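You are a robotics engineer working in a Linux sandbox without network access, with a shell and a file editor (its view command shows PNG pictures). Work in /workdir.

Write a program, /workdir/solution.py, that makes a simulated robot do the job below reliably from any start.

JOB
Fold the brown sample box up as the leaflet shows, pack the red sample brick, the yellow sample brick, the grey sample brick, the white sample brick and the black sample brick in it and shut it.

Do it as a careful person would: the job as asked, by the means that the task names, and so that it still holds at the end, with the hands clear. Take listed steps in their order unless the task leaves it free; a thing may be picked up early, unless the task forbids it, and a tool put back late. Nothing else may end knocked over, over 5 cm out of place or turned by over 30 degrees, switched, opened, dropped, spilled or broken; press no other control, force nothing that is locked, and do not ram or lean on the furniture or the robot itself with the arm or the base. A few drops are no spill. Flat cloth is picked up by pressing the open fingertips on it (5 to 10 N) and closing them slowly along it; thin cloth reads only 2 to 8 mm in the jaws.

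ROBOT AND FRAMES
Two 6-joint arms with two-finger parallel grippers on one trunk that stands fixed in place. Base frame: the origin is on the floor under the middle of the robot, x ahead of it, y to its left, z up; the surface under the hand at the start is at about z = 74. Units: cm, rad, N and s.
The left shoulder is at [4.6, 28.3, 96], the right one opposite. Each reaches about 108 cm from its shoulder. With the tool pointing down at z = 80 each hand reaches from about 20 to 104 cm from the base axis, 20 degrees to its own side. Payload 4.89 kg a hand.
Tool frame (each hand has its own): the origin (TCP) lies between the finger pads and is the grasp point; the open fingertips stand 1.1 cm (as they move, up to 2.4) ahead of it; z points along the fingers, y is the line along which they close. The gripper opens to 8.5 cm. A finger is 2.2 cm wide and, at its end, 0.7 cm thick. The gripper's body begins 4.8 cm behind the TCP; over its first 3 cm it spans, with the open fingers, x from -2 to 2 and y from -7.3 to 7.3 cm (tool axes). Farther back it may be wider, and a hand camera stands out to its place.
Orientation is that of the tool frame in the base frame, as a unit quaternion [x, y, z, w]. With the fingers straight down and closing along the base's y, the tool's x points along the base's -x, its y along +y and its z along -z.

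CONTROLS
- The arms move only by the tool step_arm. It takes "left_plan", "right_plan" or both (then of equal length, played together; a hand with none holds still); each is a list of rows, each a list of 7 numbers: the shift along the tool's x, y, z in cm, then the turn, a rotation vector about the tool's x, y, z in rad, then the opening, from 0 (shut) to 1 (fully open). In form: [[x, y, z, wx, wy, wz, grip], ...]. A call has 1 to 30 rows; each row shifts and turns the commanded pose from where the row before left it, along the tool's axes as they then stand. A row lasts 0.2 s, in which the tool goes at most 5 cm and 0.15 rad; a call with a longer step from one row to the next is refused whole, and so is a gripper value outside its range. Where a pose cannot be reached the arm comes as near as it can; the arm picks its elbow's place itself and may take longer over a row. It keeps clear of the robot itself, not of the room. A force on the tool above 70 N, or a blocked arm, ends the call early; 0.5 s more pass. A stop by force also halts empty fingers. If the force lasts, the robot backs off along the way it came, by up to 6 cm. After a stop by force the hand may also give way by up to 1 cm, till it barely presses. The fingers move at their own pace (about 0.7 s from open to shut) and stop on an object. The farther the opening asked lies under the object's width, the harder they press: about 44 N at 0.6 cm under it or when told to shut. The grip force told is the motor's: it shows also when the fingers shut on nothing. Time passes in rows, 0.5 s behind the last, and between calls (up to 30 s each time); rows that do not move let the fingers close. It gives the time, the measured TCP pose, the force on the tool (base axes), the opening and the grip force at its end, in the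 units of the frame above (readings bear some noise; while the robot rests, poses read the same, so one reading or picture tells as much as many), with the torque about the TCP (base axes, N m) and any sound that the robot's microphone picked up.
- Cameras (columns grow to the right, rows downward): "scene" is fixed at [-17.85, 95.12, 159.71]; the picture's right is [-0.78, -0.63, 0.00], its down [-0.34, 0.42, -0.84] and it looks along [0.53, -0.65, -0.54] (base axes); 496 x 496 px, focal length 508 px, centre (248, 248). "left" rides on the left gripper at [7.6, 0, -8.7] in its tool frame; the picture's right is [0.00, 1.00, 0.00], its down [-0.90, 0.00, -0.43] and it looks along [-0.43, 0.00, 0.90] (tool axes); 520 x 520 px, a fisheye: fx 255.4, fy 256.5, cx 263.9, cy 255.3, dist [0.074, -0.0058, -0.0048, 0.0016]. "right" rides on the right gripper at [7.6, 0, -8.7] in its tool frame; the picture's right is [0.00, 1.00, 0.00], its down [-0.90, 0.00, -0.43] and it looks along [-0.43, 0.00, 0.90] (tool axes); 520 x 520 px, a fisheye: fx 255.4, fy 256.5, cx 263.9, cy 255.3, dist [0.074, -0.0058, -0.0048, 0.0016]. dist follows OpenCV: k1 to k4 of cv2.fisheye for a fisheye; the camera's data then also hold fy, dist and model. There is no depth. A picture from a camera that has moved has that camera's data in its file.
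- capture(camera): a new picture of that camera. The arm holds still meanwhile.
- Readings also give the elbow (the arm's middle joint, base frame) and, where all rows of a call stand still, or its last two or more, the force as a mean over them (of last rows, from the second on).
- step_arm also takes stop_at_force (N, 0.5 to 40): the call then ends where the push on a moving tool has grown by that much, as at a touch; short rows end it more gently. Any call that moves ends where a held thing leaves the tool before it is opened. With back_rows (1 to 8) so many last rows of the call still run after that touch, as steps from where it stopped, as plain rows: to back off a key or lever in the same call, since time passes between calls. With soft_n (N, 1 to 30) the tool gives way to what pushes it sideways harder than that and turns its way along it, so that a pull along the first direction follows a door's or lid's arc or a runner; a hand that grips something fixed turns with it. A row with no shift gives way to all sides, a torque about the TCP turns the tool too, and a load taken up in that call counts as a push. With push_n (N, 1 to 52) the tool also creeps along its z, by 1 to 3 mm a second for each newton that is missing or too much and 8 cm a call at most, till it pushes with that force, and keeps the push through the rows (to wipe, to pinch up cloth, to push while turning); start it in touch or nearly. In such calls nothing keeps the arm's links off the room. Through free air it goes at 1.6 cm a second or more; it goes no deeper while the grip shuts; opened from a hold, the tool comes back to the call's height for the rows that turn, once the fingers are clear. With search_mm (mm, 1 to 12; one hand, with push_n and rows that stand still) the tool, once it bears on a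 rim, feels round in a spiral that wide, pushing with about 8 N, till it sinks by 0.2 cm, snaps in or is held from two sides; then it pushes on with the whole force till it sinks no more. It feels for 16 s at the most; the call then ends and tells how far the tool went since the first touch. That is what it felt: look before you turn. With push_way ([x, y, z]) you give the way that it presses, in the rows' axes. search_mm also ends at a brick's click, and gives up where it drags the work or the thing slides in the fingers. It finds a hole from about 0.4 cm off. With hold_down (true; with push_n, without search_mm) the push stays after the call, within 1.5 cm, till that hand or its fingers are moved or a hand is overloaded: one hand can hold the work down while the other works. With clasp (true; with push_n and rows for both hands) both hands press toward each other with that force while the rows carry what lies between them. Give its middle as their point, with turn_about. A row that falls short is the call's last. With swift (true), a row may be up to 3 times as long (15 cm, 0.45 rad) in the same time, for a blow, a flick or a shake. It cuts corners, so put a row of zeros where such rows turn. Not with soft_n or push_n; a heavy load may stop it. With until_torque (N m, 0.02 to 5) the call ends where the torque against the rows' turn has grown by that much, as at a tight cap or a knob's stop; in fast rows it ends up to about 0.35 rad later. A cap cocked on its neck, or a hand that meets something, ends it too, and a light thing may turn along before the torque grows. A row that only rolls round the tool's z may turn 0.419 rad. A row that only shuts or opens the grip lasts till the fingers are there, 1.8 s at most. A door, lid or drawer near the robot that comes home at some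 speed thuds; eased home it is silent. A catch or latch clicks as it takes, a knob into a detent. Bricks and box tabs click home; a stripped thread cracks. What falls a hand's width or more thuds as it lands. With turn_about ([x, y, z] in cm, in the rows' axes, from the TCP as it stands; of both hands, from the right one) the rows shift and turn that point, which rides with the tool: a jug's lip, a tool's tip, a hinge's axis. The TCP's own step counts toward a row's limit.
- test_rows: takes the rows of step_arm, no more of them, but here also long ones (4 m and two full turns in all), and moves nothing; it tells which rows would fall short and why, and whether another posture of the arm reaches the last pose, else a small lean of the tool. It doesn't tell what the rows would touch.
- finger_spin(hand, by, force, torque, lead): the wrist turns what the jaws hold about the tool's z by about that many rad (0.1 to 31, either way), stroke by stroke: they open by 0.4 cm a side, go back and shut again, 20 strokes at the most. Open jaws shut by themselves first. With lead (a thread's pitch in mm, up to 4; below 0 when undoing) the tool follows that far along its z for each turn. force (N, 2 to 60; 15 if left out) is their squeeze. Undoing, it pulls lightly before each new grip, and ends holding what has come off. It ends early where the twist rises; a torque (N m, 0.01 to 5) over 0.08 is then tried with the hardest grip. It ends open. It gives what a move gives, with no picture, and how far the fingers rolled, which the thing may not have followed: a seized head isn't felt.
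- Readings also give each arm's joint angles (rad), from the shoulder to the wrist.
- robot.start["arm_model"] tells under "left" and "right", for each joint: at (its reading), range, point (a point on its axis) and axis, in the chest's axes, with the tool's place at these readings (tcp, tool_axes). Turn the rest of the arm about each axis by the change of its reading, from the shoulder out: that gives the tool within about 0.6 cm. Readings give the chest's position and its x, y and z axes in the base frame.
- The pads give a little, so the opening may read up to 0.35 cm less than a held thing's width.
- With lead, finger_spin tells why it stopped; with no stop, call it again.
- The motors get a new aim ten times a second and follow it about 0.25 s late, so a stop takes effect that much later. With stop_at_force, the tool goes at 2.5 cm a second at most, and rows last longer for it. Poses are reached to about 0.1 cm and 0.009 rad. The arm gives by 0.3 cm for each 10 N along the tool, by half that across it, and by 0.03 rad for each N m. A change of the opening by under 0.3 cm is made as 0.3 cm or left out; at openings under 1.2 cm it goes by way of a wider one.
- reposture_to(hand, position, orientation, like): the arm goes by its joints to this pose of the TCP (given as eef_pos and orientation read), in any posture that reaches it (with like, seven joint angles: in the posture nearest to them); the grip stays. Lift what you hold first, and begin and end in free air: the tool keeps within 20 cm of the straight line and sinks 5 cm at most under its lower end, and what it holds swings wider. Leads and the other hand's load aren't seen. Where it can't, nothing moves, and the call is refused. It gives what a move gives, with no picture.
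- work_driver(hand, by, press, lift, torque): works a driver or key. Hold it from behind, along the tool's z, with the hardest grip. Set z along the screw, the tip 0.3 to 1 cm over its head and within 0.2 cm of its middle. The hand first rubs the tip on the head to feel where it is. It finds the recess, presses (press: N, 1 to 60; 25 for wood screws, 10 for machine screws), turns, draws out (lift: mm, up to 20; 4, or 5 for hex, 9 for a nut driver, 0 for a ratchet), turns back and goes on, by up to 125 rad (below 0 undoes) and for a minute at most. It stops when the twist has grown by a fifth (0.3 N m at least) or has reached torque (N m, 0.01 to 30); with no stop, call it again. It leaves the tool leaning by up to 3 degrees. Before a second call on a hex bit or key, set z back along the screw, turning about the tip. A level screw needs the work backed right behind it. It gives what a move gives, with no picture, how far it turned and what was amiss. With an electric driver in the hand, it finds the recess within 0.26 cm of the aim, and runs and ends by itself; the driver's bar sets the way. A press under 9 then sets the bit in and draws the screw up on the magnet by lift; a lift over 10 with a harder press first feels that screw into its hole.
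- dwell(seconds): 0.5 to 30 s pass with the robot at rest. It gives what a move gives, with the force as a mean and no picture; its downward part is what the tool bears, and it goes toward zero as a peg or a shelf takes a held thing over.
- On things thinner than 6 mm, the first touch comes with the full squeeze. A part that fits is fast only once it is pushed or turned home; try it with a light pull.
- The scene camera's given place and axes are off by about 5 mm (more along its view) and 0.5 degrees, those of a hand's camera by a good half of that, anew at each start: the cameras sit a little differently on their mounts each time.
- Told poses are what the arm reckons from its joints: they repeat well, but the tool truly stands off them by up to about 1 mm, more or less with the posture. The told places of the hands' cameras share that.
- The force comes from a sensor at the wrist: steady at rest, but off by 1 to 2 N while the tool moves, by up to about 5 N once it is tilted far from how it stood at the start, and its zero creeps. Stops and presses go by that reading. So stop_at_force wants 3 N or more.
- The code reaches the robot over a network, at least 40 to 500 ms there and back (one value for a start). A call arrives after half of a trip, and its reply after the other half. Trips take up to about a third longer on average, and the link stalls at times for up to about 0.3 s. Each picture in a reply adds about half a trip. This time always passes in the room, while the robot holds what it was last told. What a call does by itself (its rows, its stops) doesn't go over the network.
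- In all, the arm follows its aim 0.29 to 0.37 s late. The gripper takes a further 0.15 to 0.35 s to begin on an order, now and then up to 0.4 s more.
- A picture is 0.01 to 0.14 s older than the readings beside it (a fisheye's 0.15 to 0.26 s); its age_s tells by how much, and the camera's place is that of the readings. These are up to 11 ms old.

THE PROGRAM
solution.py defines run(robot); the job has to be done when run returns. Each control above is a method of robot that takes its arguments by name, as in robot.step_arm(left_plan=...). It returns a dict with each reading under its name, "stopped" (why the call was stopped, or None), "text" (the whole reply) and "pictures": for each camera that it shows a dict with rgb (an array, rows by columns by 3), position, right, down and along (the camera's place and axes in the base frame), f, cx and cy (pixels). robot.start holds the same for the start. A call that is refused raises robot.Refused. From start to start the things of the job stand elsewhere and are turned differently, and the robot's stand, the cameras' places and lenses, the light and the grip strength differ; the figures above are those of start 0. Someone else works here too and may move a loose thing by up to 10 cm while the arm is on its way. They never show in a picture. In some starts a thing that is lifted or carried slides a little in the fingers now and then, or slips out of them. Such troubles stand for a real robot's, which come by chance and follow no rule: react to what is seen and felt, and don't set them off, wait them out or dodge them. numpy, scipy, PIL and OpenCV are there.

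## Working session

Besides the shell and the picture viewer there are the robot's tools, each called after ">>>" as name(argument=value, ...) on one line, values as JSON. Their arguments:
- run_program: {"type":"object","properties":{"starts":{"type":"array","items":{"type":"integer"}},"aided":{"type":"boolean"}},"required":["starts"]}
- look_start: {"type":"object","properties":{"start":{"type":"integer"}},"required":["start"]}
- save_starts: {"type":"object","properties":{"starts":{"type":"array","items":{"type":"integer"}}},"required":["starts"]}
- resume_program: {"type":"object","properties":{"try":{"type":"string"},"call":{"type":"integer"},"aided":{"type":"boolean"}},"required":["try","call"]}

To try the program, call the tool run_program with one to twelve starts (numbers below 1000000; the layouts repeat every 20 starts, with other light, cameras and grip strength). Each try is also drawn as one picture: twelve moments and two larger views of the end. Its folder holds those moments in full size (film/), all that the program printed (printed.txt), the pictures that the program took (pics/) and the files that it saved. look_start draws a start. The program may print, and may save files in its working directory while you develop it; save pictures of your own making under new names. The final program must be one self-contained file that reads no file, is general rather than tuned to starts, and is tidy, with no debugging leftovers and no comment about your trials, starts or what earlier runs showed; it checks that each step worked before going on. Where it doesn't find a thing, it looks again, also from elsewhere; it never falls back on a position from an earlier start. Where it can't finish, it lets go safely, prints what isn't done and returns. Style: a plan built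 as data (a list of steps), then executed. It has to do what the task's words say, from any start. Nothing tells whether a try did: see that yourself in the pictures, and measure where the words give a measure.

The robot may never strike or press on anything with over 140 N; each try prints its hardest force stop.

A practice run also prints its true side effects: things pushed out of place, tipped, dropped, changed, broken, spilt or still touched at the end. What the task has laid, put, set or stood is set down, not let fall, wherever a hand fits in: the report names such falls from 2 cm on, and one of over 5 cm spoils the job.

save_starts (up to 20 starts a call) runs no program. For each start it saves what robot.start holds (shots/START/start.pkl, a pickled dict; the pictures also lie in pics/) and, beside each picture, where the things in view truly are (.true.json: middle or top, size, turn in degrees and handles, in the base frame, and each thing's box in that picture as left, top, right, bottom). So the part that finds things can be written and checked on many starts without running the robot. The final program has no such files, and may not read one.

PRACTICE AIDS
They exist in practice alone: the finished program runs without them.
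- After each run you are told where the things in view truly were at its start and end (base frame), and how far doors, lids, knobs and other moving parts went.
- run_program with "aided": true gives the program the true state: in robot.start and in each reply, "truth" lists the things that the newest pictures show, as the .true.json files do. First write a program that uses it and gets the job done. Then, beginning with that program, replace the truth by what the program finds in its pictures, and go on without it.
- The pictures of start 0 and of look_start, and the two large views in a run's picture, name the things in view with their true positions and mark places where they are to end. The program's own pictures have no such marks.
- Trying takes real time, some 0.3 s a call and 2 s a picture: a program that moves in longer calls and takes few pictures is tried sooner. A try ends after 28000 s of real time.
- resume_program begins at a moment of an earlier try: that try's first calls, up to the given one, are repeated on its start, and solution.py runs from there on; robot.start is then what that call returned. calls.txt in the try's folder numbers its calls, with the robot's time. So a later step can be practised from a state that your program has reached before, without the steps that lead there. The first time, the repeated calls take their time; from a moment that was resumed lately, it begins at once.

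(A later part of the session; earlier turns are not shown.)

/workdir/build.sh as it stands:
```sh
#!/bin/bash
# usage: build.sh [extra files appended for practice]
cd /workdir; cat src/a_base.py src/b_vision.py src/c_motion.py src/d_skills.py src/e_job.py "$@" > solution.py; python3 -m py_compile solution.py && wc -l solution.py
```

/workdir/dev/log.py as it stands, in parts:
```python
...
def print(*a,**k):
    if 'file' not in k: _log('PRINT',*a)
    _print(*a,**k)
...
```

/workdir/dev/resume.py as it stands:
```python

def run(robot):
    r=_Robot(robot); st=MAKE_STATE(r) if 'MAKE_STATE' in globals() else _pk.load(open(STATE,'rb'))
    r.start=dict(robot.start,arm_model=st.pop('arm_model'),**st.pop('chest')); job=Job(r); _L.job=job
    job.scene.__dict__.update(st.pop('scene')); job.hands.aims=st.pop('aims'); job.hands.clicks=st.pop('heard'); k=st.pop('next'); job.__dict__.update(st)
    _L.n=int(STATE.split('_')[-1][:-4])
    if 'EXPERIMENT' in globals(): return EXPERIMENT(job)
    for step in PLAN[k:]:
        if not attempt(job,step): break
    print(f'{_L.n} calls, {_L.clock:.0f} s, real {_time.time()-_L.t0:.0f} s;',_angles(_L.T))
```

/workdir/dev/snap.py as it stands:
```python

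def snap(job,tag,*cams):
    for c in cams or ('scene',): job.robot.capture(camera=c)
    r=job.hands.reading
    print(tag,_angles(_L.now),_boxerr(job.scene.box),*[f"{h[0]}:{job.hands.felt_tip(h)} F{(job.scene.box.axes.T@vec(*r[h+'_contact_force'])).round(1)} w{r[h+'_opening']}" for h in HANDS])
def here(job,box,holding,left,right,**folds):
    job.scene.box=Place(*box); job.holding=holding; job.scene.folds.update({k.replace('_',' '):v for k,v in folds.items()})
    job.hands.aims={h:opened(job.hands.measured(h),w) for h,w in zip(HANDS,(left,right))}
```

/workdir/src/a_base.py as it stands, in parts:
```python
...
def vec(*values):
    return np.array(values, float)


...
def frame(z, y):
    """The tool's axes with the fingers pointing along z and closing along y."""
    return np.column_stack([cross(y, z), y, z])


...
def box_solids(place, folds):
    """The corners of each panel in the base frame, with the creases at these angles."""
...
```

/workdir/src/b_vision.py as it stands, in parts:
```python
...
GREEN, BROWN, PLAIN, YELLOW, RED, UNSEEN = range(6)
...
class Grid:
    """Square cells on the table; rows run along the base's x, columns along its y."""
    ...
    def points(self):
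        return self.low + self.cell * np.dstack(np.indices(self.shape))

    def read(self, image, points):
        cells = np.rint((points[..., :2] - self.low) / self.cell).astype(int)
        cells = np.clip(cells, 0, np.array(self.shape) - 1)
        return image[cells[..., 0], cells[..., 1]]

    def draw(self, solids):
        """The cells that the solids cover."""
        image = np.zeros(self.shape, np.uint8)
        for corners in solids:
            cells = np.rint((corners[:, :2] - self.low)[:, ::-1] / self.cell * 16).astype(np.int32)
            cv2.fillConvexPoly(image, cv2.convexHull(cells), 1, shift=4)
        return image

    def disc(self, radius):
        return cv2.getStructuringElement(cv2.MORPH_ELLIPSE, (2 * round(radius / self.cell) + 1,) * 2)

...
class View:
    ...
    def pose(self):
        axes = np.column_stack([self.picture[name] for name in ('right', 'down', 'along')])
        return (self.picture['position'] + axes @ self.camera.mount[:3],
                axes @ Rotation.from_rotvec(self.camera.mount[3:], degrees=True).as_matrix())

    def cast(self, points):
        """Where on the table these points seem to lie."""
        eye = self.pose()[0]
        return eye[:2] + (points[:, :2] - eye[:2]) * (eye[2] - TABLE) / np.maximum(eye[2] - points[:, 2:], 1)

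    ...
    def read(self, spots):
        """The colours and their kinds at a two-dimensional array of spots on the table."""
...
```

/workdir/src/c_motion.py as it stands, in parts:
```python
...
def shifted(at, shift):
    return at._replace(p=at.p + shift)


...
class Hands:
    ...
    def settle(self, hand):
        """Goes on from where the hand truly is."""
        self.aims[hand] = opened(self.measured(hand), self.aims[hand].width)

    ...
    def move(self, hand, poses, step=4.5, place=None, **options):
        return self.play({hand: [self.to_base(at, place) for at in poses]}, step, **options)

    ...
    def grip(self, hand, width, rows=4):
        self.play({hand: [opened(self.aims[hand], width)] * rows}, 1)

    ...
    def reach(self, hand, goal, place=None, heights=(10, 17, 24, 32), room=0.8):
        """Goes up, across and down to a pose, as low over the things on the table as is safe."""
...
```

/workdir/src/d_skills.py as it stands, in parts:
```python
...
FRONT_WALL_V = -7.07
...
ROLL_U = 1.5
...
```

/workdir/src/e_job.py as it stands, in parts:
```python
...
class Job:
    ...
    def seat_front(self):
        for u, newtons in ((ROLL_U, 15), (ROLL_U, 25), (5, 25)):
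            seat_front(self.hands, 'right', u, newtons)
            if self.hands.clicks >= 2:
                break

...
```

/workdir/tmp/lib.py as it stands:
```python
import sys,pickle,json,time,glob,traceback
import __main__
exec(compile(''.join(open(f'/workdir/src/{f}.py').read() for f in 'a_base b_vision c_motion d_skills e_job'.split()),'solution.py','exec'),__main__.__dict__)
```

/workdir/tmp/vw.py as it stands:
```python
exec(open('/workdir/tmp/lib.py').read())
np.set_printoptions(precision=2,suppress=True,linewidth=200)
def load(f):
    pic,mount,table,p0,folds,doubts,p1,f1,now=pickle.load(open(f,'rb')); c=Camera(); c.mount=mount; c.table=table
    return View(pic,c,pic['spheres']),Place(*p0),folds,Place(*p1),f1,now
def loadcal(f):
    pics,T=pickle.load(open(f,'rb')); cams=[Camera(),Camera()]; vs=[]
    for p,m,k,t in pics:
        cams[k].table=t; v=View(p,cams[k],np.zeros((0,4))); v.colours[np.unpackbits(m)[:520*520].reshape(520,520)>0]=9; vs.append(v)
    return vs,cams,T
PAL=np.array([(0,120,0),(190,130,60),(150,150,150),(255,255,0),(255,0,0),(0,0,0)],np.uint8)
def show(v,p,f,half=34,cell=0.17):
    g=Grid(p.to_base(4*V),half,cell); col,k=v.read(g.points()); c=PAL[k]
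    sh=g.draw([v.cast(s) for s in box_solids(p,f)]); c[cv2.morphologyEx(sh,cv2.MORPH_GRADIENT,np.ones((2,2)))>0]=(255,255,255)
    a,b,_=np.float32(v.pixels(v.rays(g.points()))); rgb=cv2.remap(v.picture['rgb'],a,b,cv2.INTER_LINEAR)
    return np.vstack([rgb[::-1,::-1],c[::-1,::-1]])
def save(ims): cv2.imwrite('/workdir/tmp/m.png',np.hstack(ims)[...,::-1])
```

View /workdir/tmp/m.png

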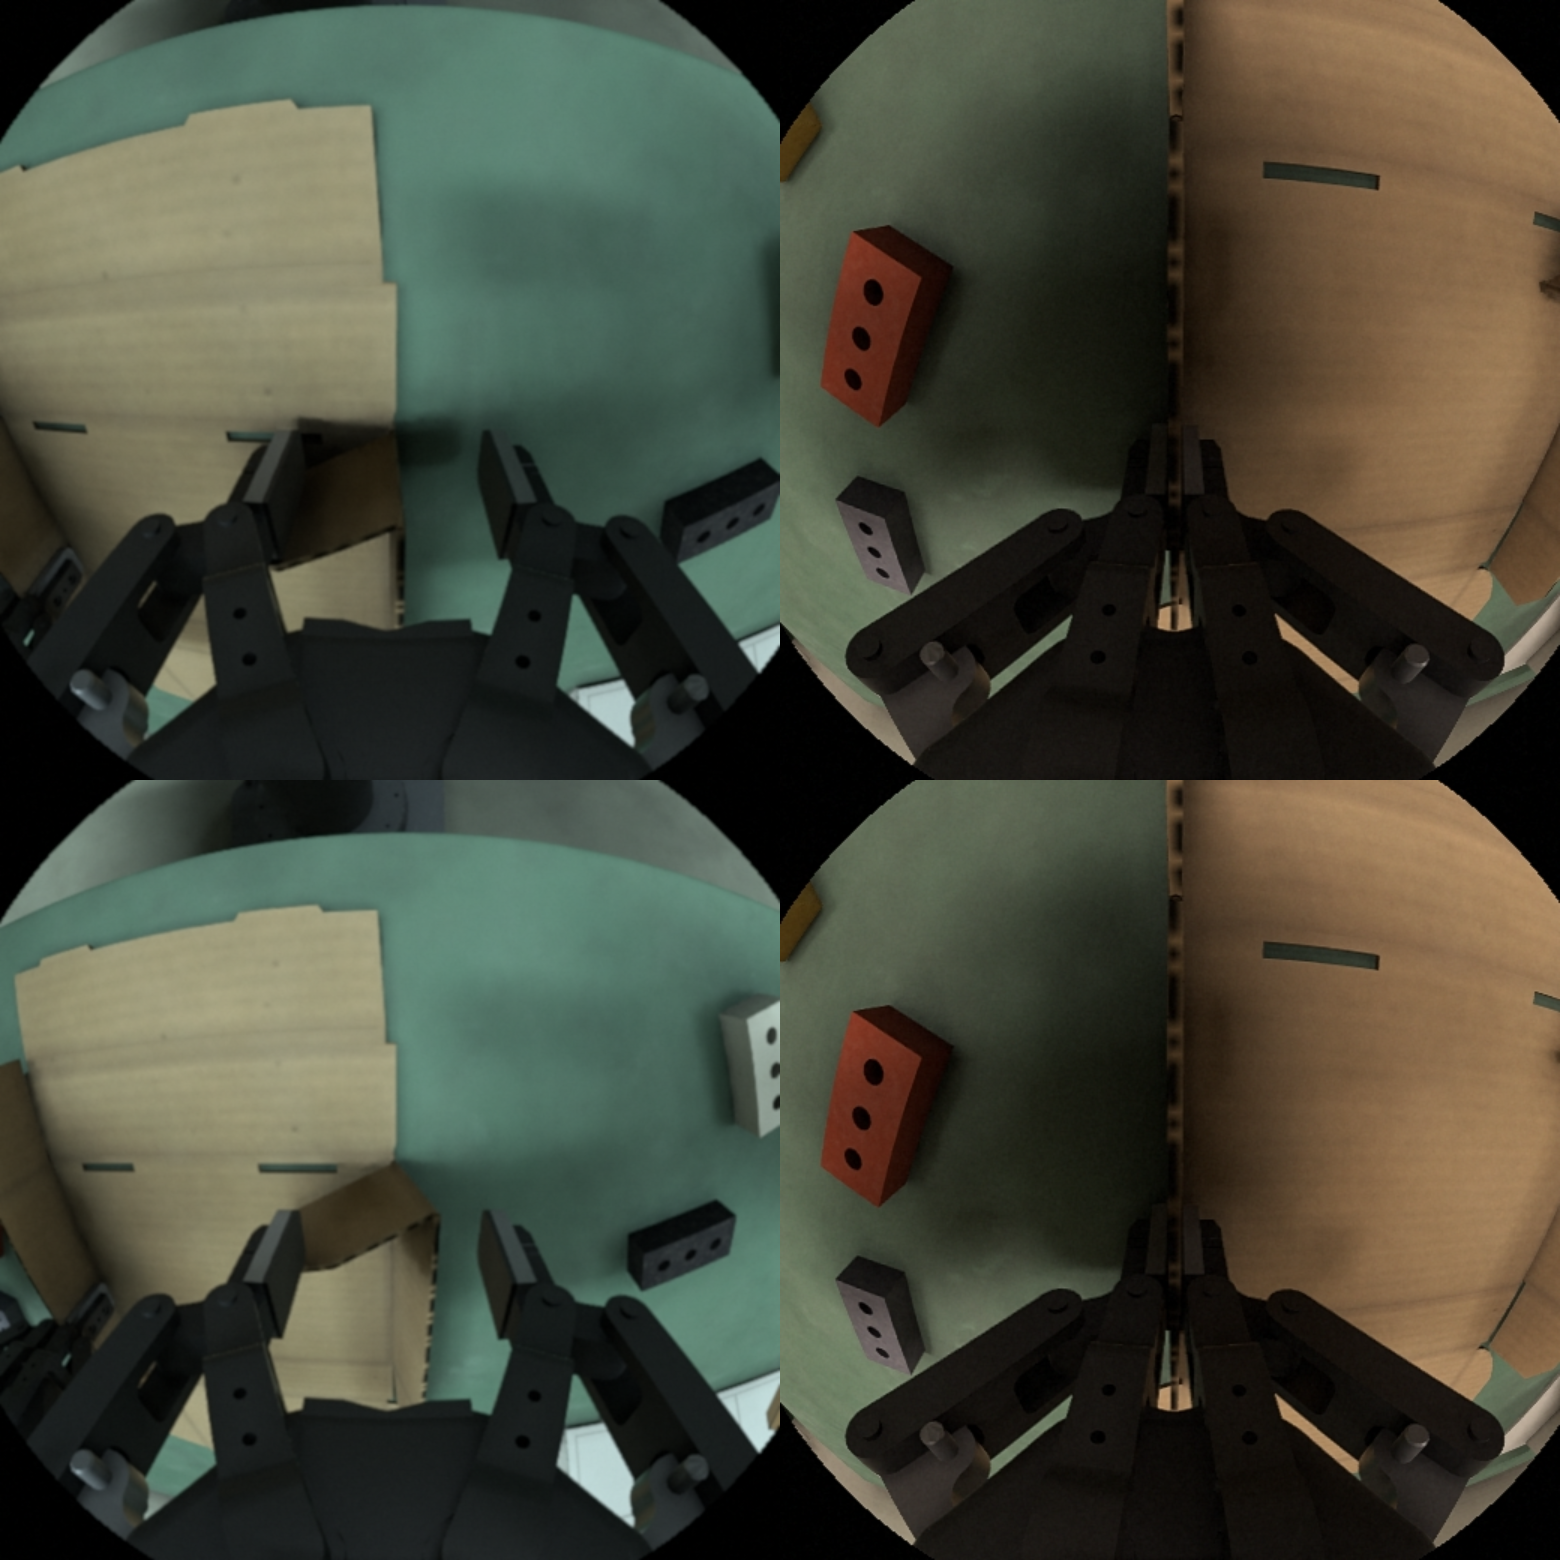

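```bash
cd /workdir; ls runs/041_start0/*.pkl | grep state; cat > dev/x.py <<'E'
STATE='/workdir/runs/041_start0/state_08_316.pkl'
def EXPERIMENT(job):
    hands=job.hands; hand='right'
    snap(job,'start','right')
    at = pose(vec(ROLL_U, FRONT_WALL_V, 2.0), frame(-Z, -V), 3.2)
    hands.reach(hand, shifted(at,4*Z))
    hands.move(hand,[at])
    snap(job,'astride','right')
    for w in (0.6,0):
        hands.move(hand,[pose(vec(ROLL_U, FRONT_WALL_V, 2.0), frame(-Z, -V), w)]*4)
        snap(job,f'pinched {w} {hands.clicks}','right')
    for z in (1.8,1.6,1.3):
        hands.move(hand,[pose(vec(ROLL_U, FRONT_WALL_V, z), frame(-Z, -V), 0)]*2)
        snap(job,f'down {z} {hands.clicks}','right')
    hands.grip(hand,3.2)
    snap(job,f'open {hands.clicks}','right')
E
./build.sh dev/log.py dev/resume.py dev/snap.py dev/x.py
```

```text
runs/041_start0/state_00_64.pkl
runs/041_start0/state_01_144.pkl
runs/041_start0/state_02_168.pkl
runs/041_start0/state_03_199.pkl
runs/041_start0/state_04_228.pkl
runs/041_start0/state_05_241.pkl
runs/041_start0/state_06_274.pkl
runs/041_start0/state_07_287.pkl
runs/041_start0/state_08_316.pkl
runs/041_start0/state_09_375.pkl
1797 solution.py
```

>>> resume_program(try="041_start0", call=316, aided=true)

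```text
start 0: the program ran to its end; ended at 667 s after 17 calls; force stops 0; side effects: sample box left side is still touched; picture: runs/043_start0/film.png
truly, at the start (base frame, cm): brown sample box middle [64.6, -2.3, 74.1], turned -115.0 degrees; red sample brick middle [38.3, -5.7, 74.9], turned 96.0 degrees; brown sample box inside top [64.8, -2.4, 74.3], turned -115.0 degrees; yellow sample brick middle [35.1, -16.7, 74.9], turned 54.0 degrees; grey sample brick middle [44.8, -42.2, 74.9], turned 22.0 degrees; white sample brick middle [47.4, 24.3, 74.9], turned 94.0 degrees; black sample brick middle [57.5, 26.2, 74.9], turned -180.0 degrees; brown sample box right side middle [59.5, -13.2, 74.1], turned to 0.0 degrees (shut 90.0, open 0.0); brown sample box right back ear middle [68.3, -17.3, 74.1], turned to 0.0 degrees (shut 90.0, open 0.0); brown sample box right front ear middle [50.5, -8.9, 74.1], turned to -0.0 degrees (shut 90.0, open 0.0); brown sample box left front ear middle [60.7, 12.8, 74.1], turned to -0.0 degrees (shut 90.0, open 0.0); leaflet middle [81.1, 35.6, 87.3], turned -97.0 degrees; brown sample box right lid wing middle [77.4, -20.5, 74.1], turned to 0.0 degrees (shut 90.0, open 0.0); brown sample box left side middle [69.8, 8.6, 74.1], turned to 0.0 degrees (shut 90.0, open 0.0); brown sample box inner wall middle [51.0, 4.2, 74.1], turned to 0.0 degrees (shut 90.0, open 0.0); brown sample box wall top middle [53.4, 3.0, 74.1], turned to -0.0 degrees (shut 90.0, open 0.0)
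truly, at the end (base frame, cm): brown sample box middle [51.0, -2.3, 74.2], turned -90.0 degrees; red sample brick middle [48.7, -22.5, 74.9], turned 96.0 degrees; brown sample box inside top [51.2, -2.3, 74.3], turned -90.0 degrees; yellow sample brick middle [32.5, -19.6, 74.9], turned 53.0 degrees; grey sample brick middle [44.8, -42.2, 74.9], turned 22.0 degrees; white sample brick middle [47.4, 24.3, 74.9], turned 94.0 degrees; black sample brick middle [57.5, 26.2, 74.9], turned -180.0 degrees; brown sample box wall top middle [43.9, -2.4, 79.0], turned to 75.8 degrees (shut 90.0, open 0.0); brown sample box left side middle [50.9, 7.3, 76.5], turned to 89.9 degrees (shut 90.0, open 0.0); brown sample box inner wall middle [44.3, -2.4, 76.7], turned to 103.1 degrees (shut 90.0, open 0.0); brown sample box front wall middle [43.6, -2.4, 76.5], turned to 89.6 degrees (shut 90.0, open 0.0); brown sample box right front ear middle [43.9, -9.2, 76.6], turned to 89.6 degrees (shut 90.0, open 0.0); brown sample box left back ear middle [57.7, 4.7, 76.5], turned to 96.2 degrees (shut 90.0, open 0.0); brown sample box left front ear middle [43.9, 4.4, 76.5], turned to 89.6 degrees (shut 90.0, open 0.0); brown sample box right side middle [51.0, -12.1, 76.5], turned to 88.5 degrees (shut 90.0, open 0.0); brown sample box back wall middle [60.8, -2.3, 74.1], turned to 0.1 degrees (shut 90.0, open 0.0)
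truly, parts that move: brown sample box right side turns from 90 (shut) to 0 (open) degrees: 0 at the start, 0 to 140.5 on the way, 88.5 at the end; brown sample box right back ear turns from 90 (shut) to 0 (open) degrees: 0 at the start, -12.6 to 161.4 on the way, 95.1 at the end; brown sample box right front ear turns from 90 (shut) to 0 (open) degrees: -0 at the start, -12.6 to 159.8 on the way, 89.6 at the end; brown sample box left front ear turns from 90 (shut) to 0 (open) degrees: -0 at the start, -18.2 to 158.3 on the way, 89.6 at the end; brown sample box right lid wing turns from 90 (shut) to 0 (open) degrees: 0 at the start, 0 to 1.4 on the way, 1.3 at the end; brown sample box left side turns from 90 (shut) to 0 (open) degrees: 0 at the start, 0 to 142.6 on the way, 89.9 at the end; brown sample box inner wall turns from 90 (shut) to 0 (open) degrees: 0 at the start, 0 to 109.9 on the way, 103.1 at the end; brown sample box wall top turns from 90 (shut) to 0 (open) degrees: -0 at the start, -0 to 98.3 on the way, 75.8 at the end
start Fw=90 Iw=107 LBe=96 LFe=90 Lw=1 Ls=90 RBe=95 Wt=70 err([-0.13 -0.08],-0.4,t0) l:[-9.74  1.92  0.76] F[0.  1.9 0.5] w0.28 r:[ 7.58  4.06 19.03] F[0.  0.4 0.4] w4.05
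astride Fw=90 Iw=106 LBe=96 LFe=90 Ls=90 RFe=90 Rs=88 Wt=70 err([-0.03 -0.08],-0.4,t0) l:[-9.73  1.93  0.76] F[-0.4  2.2  0.5] w0.28 r:[ 1.48 -7.03  2.07] F[-0.3  0.6  0.5] w3.25
pinched 0.6 0 Fw=90 Iw=109 LBe=96 LFe=90 Ls=90 RFe=90 Rs=88 Wt=71 err([-0.13  0.02],0.6,t0) l:[-9.76  1.97  0.76] F[-1.3  4.4  0.2] w0.28 r:[ 1.53 -7.16  2.04] F[ 0.9 -2.   0. ] w0.93
pinched 0 0 Fw=90 Iw=109 LBe=96 LFe=90 Ls=90 RFe=90 Rs=88 Wt=71 err([-0.13  0.02],0.6,t0) l:[-9.76  1.97  0.76] F[-1.5  4.   0.7] w0.28 r:[ 1.53 -7.16  2.04] F[ 1.1 -2.1  0.1] w0.93
down 1.8 0 Fw=90 Iw=109 LBe=96 LFe=90 Ls=90 RFe=90 Rs=88 Wt=71 err([-0.13  0.02],0.6,t0) l:[-9.76  1.97  0.75] F[-1.3  4.7 -0.2] w0.28 r:[ 1.53 -7.16  2.02] F[ 1.3 -1.9  4.5] w0.93
down 1.6 0 Fw=90 Iw=109 LBe=96 LFe=90 Ls=90 RFe=90 Rs=88 Wt=71 err([-0.13  0.02],0.6,t0) l:[-9.76  1.97  0.75] F[-1.6  4.5  0.2] w0.28 r:[ 1.52 -7.16  2.02] F[ 2.2 -2.9 10.2] w0.93
down 1.3 0 Fw=90 Iw=107 LBe=96 LFe=90 Ls=90 RFe=90 Rs=88 Wt=73 err([-0.13  0.02],0.6,t0) l:[-9.76  1.97  0.75] F[-1.4  5.1 -0.3] w0.28 r:[ 1.52 -7.14  2.  ] F[ 3.5 -4.4 17.3] w0.95
open 0 Fw=90 Iw=103 LBe=96 LFe=90 Ls=90 RFe=90 Rs=88 Wt=76 err([-0.13 -0.08],-0.4,t0) l:[-9.73  1.92  0.76] F[0.  1.5 0.4] w0.28 r:[ 1.53 -7.17  2.08] F[0.  0.5 0.3] w3.25
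```

```bash
cd /workdir; cat > dev/x.py <<'E'
STATE='/workdir/runs/041_start0/state_08_316.pkl'
def EXPERIMENT(job):
    hands=job.hands; hand='right'
    at = pose(vec(ROLL_U, FRONT_WALL_V, 1.6), frame(-Z, -V), 3.2)
    hands.reach(hand, shifted(at,4*Z))
    hands.move(hand,[at])
    for w in (1.3,0.95):
        hands.move(hand,[pose(vec(ROLL_U, FRONT_WALL_V, 1.6), frame(-Z, -V), w)]*4)
        snap(job,f'pinched {w} {hands.clicks}','right')
    for z in (1.3,1.0,0.7,0.5):
        hands.move(hand,[pose(vec(ROLL_U, FRONT_WALL_V, z), frame(-Z, -V), 0.95)]*2)
        snap(job,f'down {z} {hands.clicks}','right')
    hands.grip(hand,3.2)
    snap(job,f'open {hands.clicks}','right')
    seat_front(hands,hand)
    snap(job,f'seat {hands.clicks}','right')
E
./build.sh dev/log.py dev/resume.py dev/snap.py dev/x.py
```

```text
1797 solution.py
```

>>> resume_program(try="041_start0", call=316, aided=true)

```text
start 0: the program ran to its end; ended at 673 s after 24 calls; force stops 0; side effects: sample box left side is still touched; picture: runs/044_start0/film.png
truly, at the start (base frame, cm): brown sample box middle [64.6, -2.3, 74.1], turned -115.0 degrees; red sample brick middle [38.3, -5.7, 74.9], turned 96.0 degrees; brown sample box inside top [64.8, -2.4, 74.3], turned -115.0 degrees; yellow sample brick middle [35.1, -16.7, 74.9], turned 54.0 degrees; grey sample brick middle [44.8, -42.2, 74.9], turned 22.0 degrees; white sample brick middle [47.4, 24.3, 74.9], turned 94.0 degrees; black sample brick middle [57.5, 26.2, 74.9], turned -180.0 degrees; brown sample box right side middle [59.5, -13.2, 74.1], turned to 0.0 degrees (shut 90.0, open 0.0); brown sample box right back ear middle [68.3, -17.3, 74.1], turned to 0.0 degrees (shut 90.0, open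 0.0); brown sample box right front ear middle [50.5, -8.9, 74.1], turned to -0.0 degrees (shut 90.0, open 0.0); brown sample box left front ear middle [60.7, 12.8, 74.1], turned to -0.0 degrees (shut 90.0, open 0.0); leaflet middle [81.1, 35.6, 87.3], turned -97.0 degrees; brown sample box right lid wing middle [77.4, -20.5, 74.1], turned to 0.0 degrees (shut 90.0, open 0.0); brown sample box left side middle [69.8, 8.6, 74.1], turned to 0.0 degrees (shut 90.0, open 0.0); brown sample box inner wall middle [51.0, 4.2, 74.1], turned to 0.0 degrees (shut 90.0, open 0.0); brown sample box wall top middle [53.4, 3.0, 74.1], turned to -0.0 degrees (shut 90.0, open 0.0)
truly, at the end (base frame, cm): brown sample box middle [51.0, -2.4, 74.2], turned -90.0 degrees; red sample brick middle [48.7, -22.5, 74.9], turned 96.0 degrees; brown sample box inside top [51.2, -2.4, 74.3], turned -90.0 degrees; yellow sample brick middle [32.5, -19.6, 74.9], turned 53.0 degrees; white sample brick middle [47.4, 24.3, 74.9], turned 94.0 degrees; black sample brick middle [57.5, 26.2, 74.9], turned -180.0 degrees; brown sample box left side middle [50.9, 7.3, 76.5], turned to 89.9 degrees (shut 90.0, open 0.0); brown sample box left back ear middle [57.7, 4.7, 76.5], turned to 96.2 degrees (shut 90.0, open 0.0); brown sample box wall top middle [43.9, -2.4, 79.0], turned to 70.3 degrees (shut 90.0, open 0.0); brown sample box left front ear middle [43.9, 4.3, 76.5], turned to 89.6 degrees (shut 90.0, open 0.0); brown sample box inner wall middle [44.4, -2.4, 76.8], turned to 105.7 degrees (shut 90.0, open 0.0); brown sample box front wall middle [43.6, -2.4, 76.6], turned to 89.5 degrees (shut 90.0, open 0.0); brown sample box back wall middle [60.8, -2.3, 74.2], turned to 0.1 degrees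 (shut 90.0, open 0.0); brown sample box right side middle [51.0, -12.1, 76.5], turned to 88.3 degrees (shut 90.0, open 0.0); brown sample box right back ear middle [57.9, -9.4, 76.6], turned to 95.1 degrees (shut 90.0, open 0.0); brown sample box left lid wing middle [70.3, 8.7, 74.2], turned to 1.2 degrees (shut 90.0, open 0.0)
truly, parts that move: brown sample box right side turns from 90 (shut) to 0 (open) degrees: 0 at the start, 0 to 88.3 on the way, 88.3 at the end; brown sample box right back ear turns from 90 (shut) to 0 (open) degrees: 0 at the start, 0 to 95.1 on the way, 95.1 at the end; brown sample box right front ear turns from 90 (shut) to 0 (open) degrees: -0 at the start, -0 to 89.7 on the way, 89.6 at the end; brown sample box left front ear turns from 90 (shut) to 0 (open) degrees: -0 at the start, -0 to 89.6 on the way, 89.6 at the end; brown sample box right lid wing turns from 90 (shut) to 0 (open) degrees: 0 at the start, 0 to 0 on the way, 0 at the end; brown sample box left side turns from 90 (shut) to 0 (open) degrees: 0 at the start, 0 to 90 on the way, 89.9 at the end; brown sample box inner wall turns from 90 (shut) to 0 (open) degrees: 0 at the start, 0 to 107.2 on the way, 105.7 at the end; brown sample box wall top turns from 90 (shut) to 0 (open) degrees: -0 at the start, -0 to 70.7 on the way, 70.3 at the end
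pinched 1.3 0 Fw=90 Iw=106 LBe=96 LFe=90 Ls=90 RBe=95 RFe=90 Rs=88 Wt=70 err([-0.03 -0.08],-0.4,t0) l:[-9.71  1.88  0.76] F[ 0.2  1.4 -0.6] w0.28 r:[ 1.41 -7.11  1.63] F[-0.4  0.4  0.1] w1.32
pinched 0.95 0 Fw=90 Iw=107 LBe=96 LFe=90 Ls=90 RBe=95 RFe=90 Rs=88 Wt=70 err([-0.03 -0.08],-0.4,t0) l:[-9.72  1.9   0.77] F[-0.2  2.5  0.5] w0.28 r:[ 1.42 -7.13  1.62] F[ 0.3 -0.7  0.4] w1.12
down 1.3 0 Fw=90 Iw=107 LBe=96 LFe=90 Ls=90 RBe=95 RFe=90 Rs=88 Wt=70 err([-0.13 -0.08],-0.4,t0) l:[-9.73  1.91  0.75] F[-0.6  2.9 -1. ] w0.28 r:[ 1.42 -7.14  1.59] F[ 1.  -1.7  6.7] w1.12
down 1.0 0 Fw=90 Iw=107 LBe=96 LFe=90 Ls=90 RBe=95 RFe=90 Rs=88 Wt=70 err([-0.13 -0.08],-0.4,t0) l:[-9.73  1.9   0.75] F[-1.1  2.8  1.3] w0.28 r:[ 1.41 -7.12  1.42] F[ 1.7 -3.  10.5] w1.12
down 0.7 0 Fw=90 Iw=107 LBe=96 LFe=90 Ls=90 RBe=95 RFe=90 Rs=88 Wt=70 err([-0.13 -0.08],-0.4,t0) l:[-9.73  1.91  0.75] F[-0.9  3.7  0.3] w0.28 r:[ 1.41 -7.12  1.09] F[ 0.2 -4.4 11. ] w1.12
down 0.5 0 Fw=90 Iw=107 LBe=96 LFe=90 Ls=90 RBe=95 RFe=90 Rs=88 Wt=70 err([-0.13 -0.08],-0.4,t0) l:[-9.73  1.91  0.75] F[-0.5  3.3 -2.2] w0.28 r:[ 1.41 -7.11  0.96] F[ 1.6 -2.8 10.8] w1.12
open 0 Fw=90 Iw=107 LBe=96 LFe=90 Ls=90 RBe=95 RFe=90 Rs=88 Wt=70 err([-0.03 -0.08],-0.4,t0) l:[-9.71  1.88  0.76] F[0.2 1.5 0.1] w0.28 r:[ 1.41 -7.11  1.02] F[-0.4  0.6  0.4] w3.15
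seat 0 Fw=90 Iw=106 LBe=96 LFe=90 Lw=1 Ls=90 RBe=95 Rs=88 Wt=70 err([-0.03 -0.08],-0.4,t0) l:[-9.71  1.88  0.77] F[ 0.3  1.4 -0.2] w0.28 r:[ 1.48 -7.08  9.84] F[-0.3  0.4 -0.3] w0.0
```

```bash
cd /workdir; cat > dev/x.py <<'E'
STATE='/workdir/runs/041_start0/state_08_316.pkl'
def EXPERIMENT(job):
    hands=job.hands; hand='right'
    at = pose(vec(ROLL_U, FRONT_WALL_V, 1.4), frame(-Z, -V), 3.2)
    hands.reach(hand, shifted(at,4*Z))
    hands.move(hand,[at])
    hands.move(hand,[pose(vec(ROLL_U, FRONT_WALL_V, 1.4), frame(-Z, -V), 0.6)]*4)
    snap(job,f'pinched {hands.clicks}','right')
    for z in (1.0,0.7,0.4,0.1,-0.2):
        hands.move(hand,[pose(vec(ROLL_U, FRONT_WALL_V, z), frame(-Z, -V), 0.6)]*2)
        snap(job,f'down {z} {hands.clicks}','right')
    hands.settle(hand)
    hands.grip(hand,3.2)
    snap(job,f'open {hands.clicks}','right')
    seat_front(hands,hand)
    snap(job,f'seat {hands.clicks}','right')
E
./build.sh dev/log.py dev/resume.py dev/snap.py dev/x.py
```

```text
1797 solution.py
```

>>> resume_program(try="041_start0", call=316, aided=true)

```text
start 0: the program ran to its end; ended at 672 s after 24 calls; force stops 0; side effects: sample box left side is still touched; picture: runs/045_start0/film.png
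truly, at the start (base frame, cm): brown sample box middle [64.6, -2.3, 74.1], turned -115.0 degrees; red sample brick middle [38.3, -5.7, 74.9], turned 96.0 degrees; brown sample box inside top [64.8, -2.4, 74.3], turned -115.0 degrees; yellow sample brick middle [35.1, -16.7, 74.9], turned 54.0 degrees; grey sample brick middle [44.8, -42.2, 74.9], turned 22.0 degrees; white sample brick middle [47.4, 24.3, 74.9], turned 94.0 degrees; black sample brick middle [57.5, 26.2, 74.9], turned -180.0 degrees; brown sample box right side middle [59.5, -13.2, 74.1], turned to 0.0 degrees (shut 90.0, open 0.0); brown sample box right back ear middle [68.3, -17.3, 74.1], turned to 0.0 degrees (shut 90.0, open 0.0); brown sample box right front ear middle [50.5, -8.9, 74.1], turned to -0.0 degrees (shut 90.0, open 0.0); brown sample box left front ear middle [60.7, 12.8, 74.1], turned to -0.0 degrees (shut 90.0, open 0.0); leaflet middle [81.1, 35.6, 87.3], turned -97.0 degrees; brown sample box right lid wing middle [77.4, -20.5, 74.1], turned to 0.0 degrees (shut 90.0, open 0.0); brown sample box left side middle [69.8, 8.6, 74.1], turned to 0.0 degrees (shut 90.0, open 0.0); brown sample box inner wall middle [51.0, 4.2, 74.1], turned to 0.0 degrees (shut 90.0, open 0.0); brown sample box wall top middle [53.4, 3.0, 74.1], turned to -0.0 degrees (shut 90.0, open 0.0)
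truly, at the end (base frame, cm): brown sample box middle [51.0, -2.4, 74.2], turned -90.0 degrees; red sample brick middle [48.7, -22.5, 74.9], turned 96.0 degrees; brown sample box inside top [51.2, -2.4, 74.3], turned -90.0 degrees; yellow sample brick middle [32.5, -19.6, 74.9], turned 53.0 degrees; white sample brick middle [47.4, 24.3, 74.9], turned 94.0 degrees; black sample brick middle [57.5, 26.2, 74.9], turned -180.0 degrees; brown sample box left side middle [50.9, 7.3, 76.5], turned to 90.0 degrees (shut 90.0, open 0.0); brown sample box left back ear middle [57.7, 4.7, 76.5], turned to 96.2 degrees (shut 90.0, open 0.0); brown sample box wall top middle [43.9, -2.4, 78.9], turned to 81.4 degrees (shut 90.0, open 0.0); brown sample box left front ear middle [43.9, 4.3, 76.5], turned to 89.6 degrees (shut 90.0, open 0.0); brown sample box inner wall middle [44.3, -2.4, 76.7], turned to 97.6 degrees (shut 90.0, open 0.0); brown sample box front wall middle [43.6, -2.4, 76.5], turned to 89.5 degrees (shut 90.0, open 0.0); brown sample box back wall middle [60.8, -2.3, 74.2], turned to 0.1 degrees (shut 90.0, open 0.0); brown sample box right side middle [51.0, -12.1, 76.5], turned to 88.9 degrees (shut 90.0, open 0.0); brown sample box right back ear middle [57.9, -9.4, 76.5], turned to 95.1 degrees (shut 90.0, open 0.0); brown sample box left lid wing middle [70.3, 8.7, 74.2], turned to 1.2 degrees (shut 90.0, open 0.0)
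truly, parts that move: brown sample box right side turns from 90 (shut) to 0 (open) degrees: 0 at the start, 0 to 88.9 on the way, 88.9 at the end; brown sample box right back ear turns from 90 (shut) to 0 (open) degrees: 0 at the start, 0 to 95.1 on the way, 95.1 at the end; brown sample box right front ear turns from 90 (shut) to 0 (open) degrees: -0 at the start, -0 to 90.3 on the way, 89.6 at the end; brown sample box left front ear turns from 90 (shut) to 0 (open) degrees: -0 at the start, -0 to 90 on the way, 89.6 at the end; brown sample box right lid wing turns from 90 (shut) to 0 (open) degrees: 0 at the start, 0 to 0 on the way, 0 at the end; brown sample box left side turns from 90 (shut) to 0 (open) degrees: 0 at the start, 0 to 90 on the way, 90 at the end; brown sample box inner wall turns from 90 (shut) to 0 (open) degrees: 0 at the start, 0 to 109.7 on the way, 97.6 at the end; brown sample box wall top turns from 90 (shut) to 0 (open) degrees: -0 at the start, -0 to 81.4 on the way, 81.4 at the end
pinched 0 Fw=90 Iw=110 LBe=96 LFe=90 Ls=90 RBe=95 RFe=90 Rs=88 Wt=70 err([-0.13  0.02],0.6,t0) l:[-9.73  1.94  0.76] F[-0.9  4.   0.7] w0.28 r:[ 1.5  -7.15  1.44] F[ 0.8 -1.6 -0.1] w0.93
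down 1.0 0 Fw=90 Iw=110 LBe=96 LFe=90 Ls=90 RBe=95 RFe=90 Rs=88 Wt=70 err([-0.13  0.02],0.6,t0) l:[-9.73  1.93  0.75] F[-0.8  4.1  0. ] w0.28 r:[ 1.5  -7.15  1.42] F[ 1.8 -3.   9.6] w0.93
down 0.7 0 Fw=90 Iw=109 LBe=96 LFe=90 Ls=90 RBe=95 RFe=90 Rs=88 Wt=71 err([-0.13  0.02],0.6,t0) l:[-9.74  1.93  0.76] F[-1.3  4.8 -0.4] w0.28 r:[ 1.5  -7.15  1.41] F[ 3.3 -4.7 17.6] w0.93
down 0.4 0 Fw=90 Iw=105 LBe=96 LFe=90 Ls=90 RBe=95 RFe=90 Rs=89 Wt=75 err([-0.13  0.02],0.6,t0) l:[-9.74  1.93  0.76] F[-1.4  4.8 -0.3] w0.28 r:[ 1.5  -7.15  1.35] F[ 4.4 -6.1 24.4] w0.93
down 0.1 2 Fw=90 Iw=101 LBe=96 LFe=90 Ls=90 RBe=95 RFe=90 Rs=89 Wt=80 err([-0.13  0.02],0.6,t0) l:[-9.75  1.94  0.77] F[-1.4  4.6 -0.4] w0.28 r:[ 1.48 -7.16  1.24] F[ 4.7 -7.  28.2] w0.95
down -0.2 2 Fw=90 Iw=101 LBe=96 LFe=90 Ls=90 RBe=95 RFe=90 Rs=89 Wt=80 err([-0.13  0.02],0.6,t0) l:[-9.76  1.94  0.77] F[-1.7  4.9 -0.3] w0.28 r:[ 1.45 -7.13  0.93] F[ 4.  -6.9 28.4] w0.93
open 2 Fw=90 Iw=99 LBe=96 LFe=90 Ls=90 RBe=95 RFe=90 Rs=89 Wt=80 err([-0.03 -0.08],-0.4,t0) l:[-9.71  1.89  0.75] F[ 0.2  2.2 -2.2] w0.28 r:[ 1.39 -7.08  0.05] F[-0.3 -0.1  5.2] w3.33
seat 2 Fw=90 Iw=98 LBe=96 LFe=90 Lw=1 Ls=90 RBe=95 Rs=89 Wt=81 err([-0.03 -0.08],-0.4,t0) l:[-9.71  1.88  0.77] F[-0.2  2.   0.1] w0.28 r:[ 1.44 -7.04  9.83] F[0.1 0.6 0.1] w0.0
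```

```bash
cd /workdir; ls runs/041_start1/*.pkl runs/041_start7/*.pkl runs/041_start14/*.pkl | tr '\n' ' '; ./build.sh; cat > tmp/t1.py <<'E'
exec(open('/workdir/tmp/vw.py').read())
import glob
for f in sorted(glob.glob('/workdir/runs/041_start*/fit_*.pkl'))[::6]:
    v,p0,f0,p1,f1,now=load(f)
    solids=box_solids(p1,f1); grid=Grid(p1.origin,50,0.2); col,k=v.read(grid.points())
    shape=grid.draw([v.cast(c) for c in solids]); ins=cv2.erode(shape,grid.disc(0.4))>0; out=cv2.dilate(shape,grid.disc(1))==0
    a=col[ins&(k==BROWN),2]; b=col[out&(k==BROWN),2]
    print(f[14:],np.percentile(a,[0.5,2,10,50]),len(b)*0.04//1,np.percentile(b,[10,50,90,98]) if len(b) else '')
E
python3 tmp/t1.py
```

```text
runs/041_start1/cal_044.pkl runs/041_start1/cal_064.pkl runs/041_start1/cal_102.pkl runs/041_start1/cal_122.pkl runs/041_start1/cal_160.pkl runs/041_start1/cal_180.pkl runs/041_start1/state_00_180.pkl runs/041_start14/cal_044.pkl runs/041_start14/cal_064.pkl runs/041_start14/fit_130.pkl runs/041_start14/fit_138.pkl runs/041_start14/fit_157.pkl runs/041_start14/fit_165.pkl runs/041_start14/fit_178.pkl runs/041_start14/fit_182.pkl runs/041_start14/fit_188.pkl runs/041_start14/fit_201.pkl runs/041_start14/fit_205.pkl runs/041_start14/fit_211.pkl runs/041_start14/fit_215.pkl runs/041_start14/state_00_64.pkl runs/041_start14/state_01_157.pkl runs/041_start14/state_02_217.pkl runs/041_start7/cal_044.pkl runs/041_start7/cal_064.pkl runs/041_start7/cal_102.pkl runs/041_start7/cal_122.pkl runs/041_start7/cal_160.pkl runs/041_start7/cal_180.pkl runs/041_start7/state_00_180.pkl 1686 solution.py
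041_start0/fit_115.pkl [-0.    0.09  0.15  0.22] 82.0 [-0.42 -0.22 -0.16  0.  ]
041_start0/fit_180.pkl [-0.42 -0.3   0.05  0.22] 141.0 [-0.13 -0.01  0.02  0.1 ]
041_start0/fit_253.pkl [-0.92 -0.43 -0.18  0.26] 45.0 [-0.63  0.06  0.08  0.18]
041_start10/fit_140.pkl [-0.53 -0.45 -0.24  0.2 ] 5.0 [-1.05 -0.14 -0.09 -0.05]
041_start10/fit_215.pkl [-0.61 -0.53 -0.31  0.08] 0.0 
041_start10/fit_277.pkl [-0.75 -0.59 -0.33  0.13] 0.0 
041_start11/fit_127.pkl [-0.63 -0.5  -0.13  0.19] 6.0 [-1.13 -0.22 -0.08 -0.06]
041_start11/fit_190.pkl [-0.68 -0.54 -0.33  0.1 ] 7.0 [-0.81 -0.28 -0.06  0.15]
041_start11/fit_257.pkl [-1.21 -0.83 -0.4   0.24] 6.0 [-0.84 -0.23 -0.03 -0.  ]
041_start11/fit_351.pkl [-1.14 -0.88 -0.48  0.34] 1.0 [-0.54 -0.11  0.3   0.33]
041_start11/fit_446.pkl [-1.73 -1.22 -0.62  0.1 ] 108.0 [-0.03  0.14  0.23  0.26]
041_start11/fit_540.pkl [-0.88 -0.63 -0.26  0.24] 102.0 [0.08 0.25 0.35 0.4 ]
041_start14/fit_182.pkl [-0.38 -0.32 -0.02  0.2 ] 296.0 [-1.71 -0.09  0.04  0.19]
041_start15/fit_149.pkl [-0.13 -0.03  0.03  0.19] 60.0 [-1.56 -1.45 -0.32  0.18]
041_start15/fit_210.pkl [-0.24 -0.12  0.18  0.32] 148.0 [-1.42  0.13  0.2   0.26]
041_start15/fit_286.pkl [-0.24 -0.13  0.17  0.3 ] 147.0 [-1.44  0.12  0.18  0.24]
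041_start17/fit_170.pkl [-0.56 -0.46 -0.31  0.13] 24.0 [-1.84 -1.59  0.06  0.13]
041_start17/fit_236.pkl [-0.97 -0.73 -0.31  0.21] 87.0 [-1.69 -0.04  0.01  0.25]
041_start17/fit_322.pkl [-1.94 -1.31 -0.72 -0.04] 32.0 [-1.95 -1.76  0.03  0.12]
041_start17/fit_413.pkl [-1.59 -1.2  -0.61  0.22] 22.0 [-1.92 -1.8  -1.52 -1.27]
041_start17/fit_498.pkl [-1.81 -1.46 -0.81  0.08] 0.0 
```

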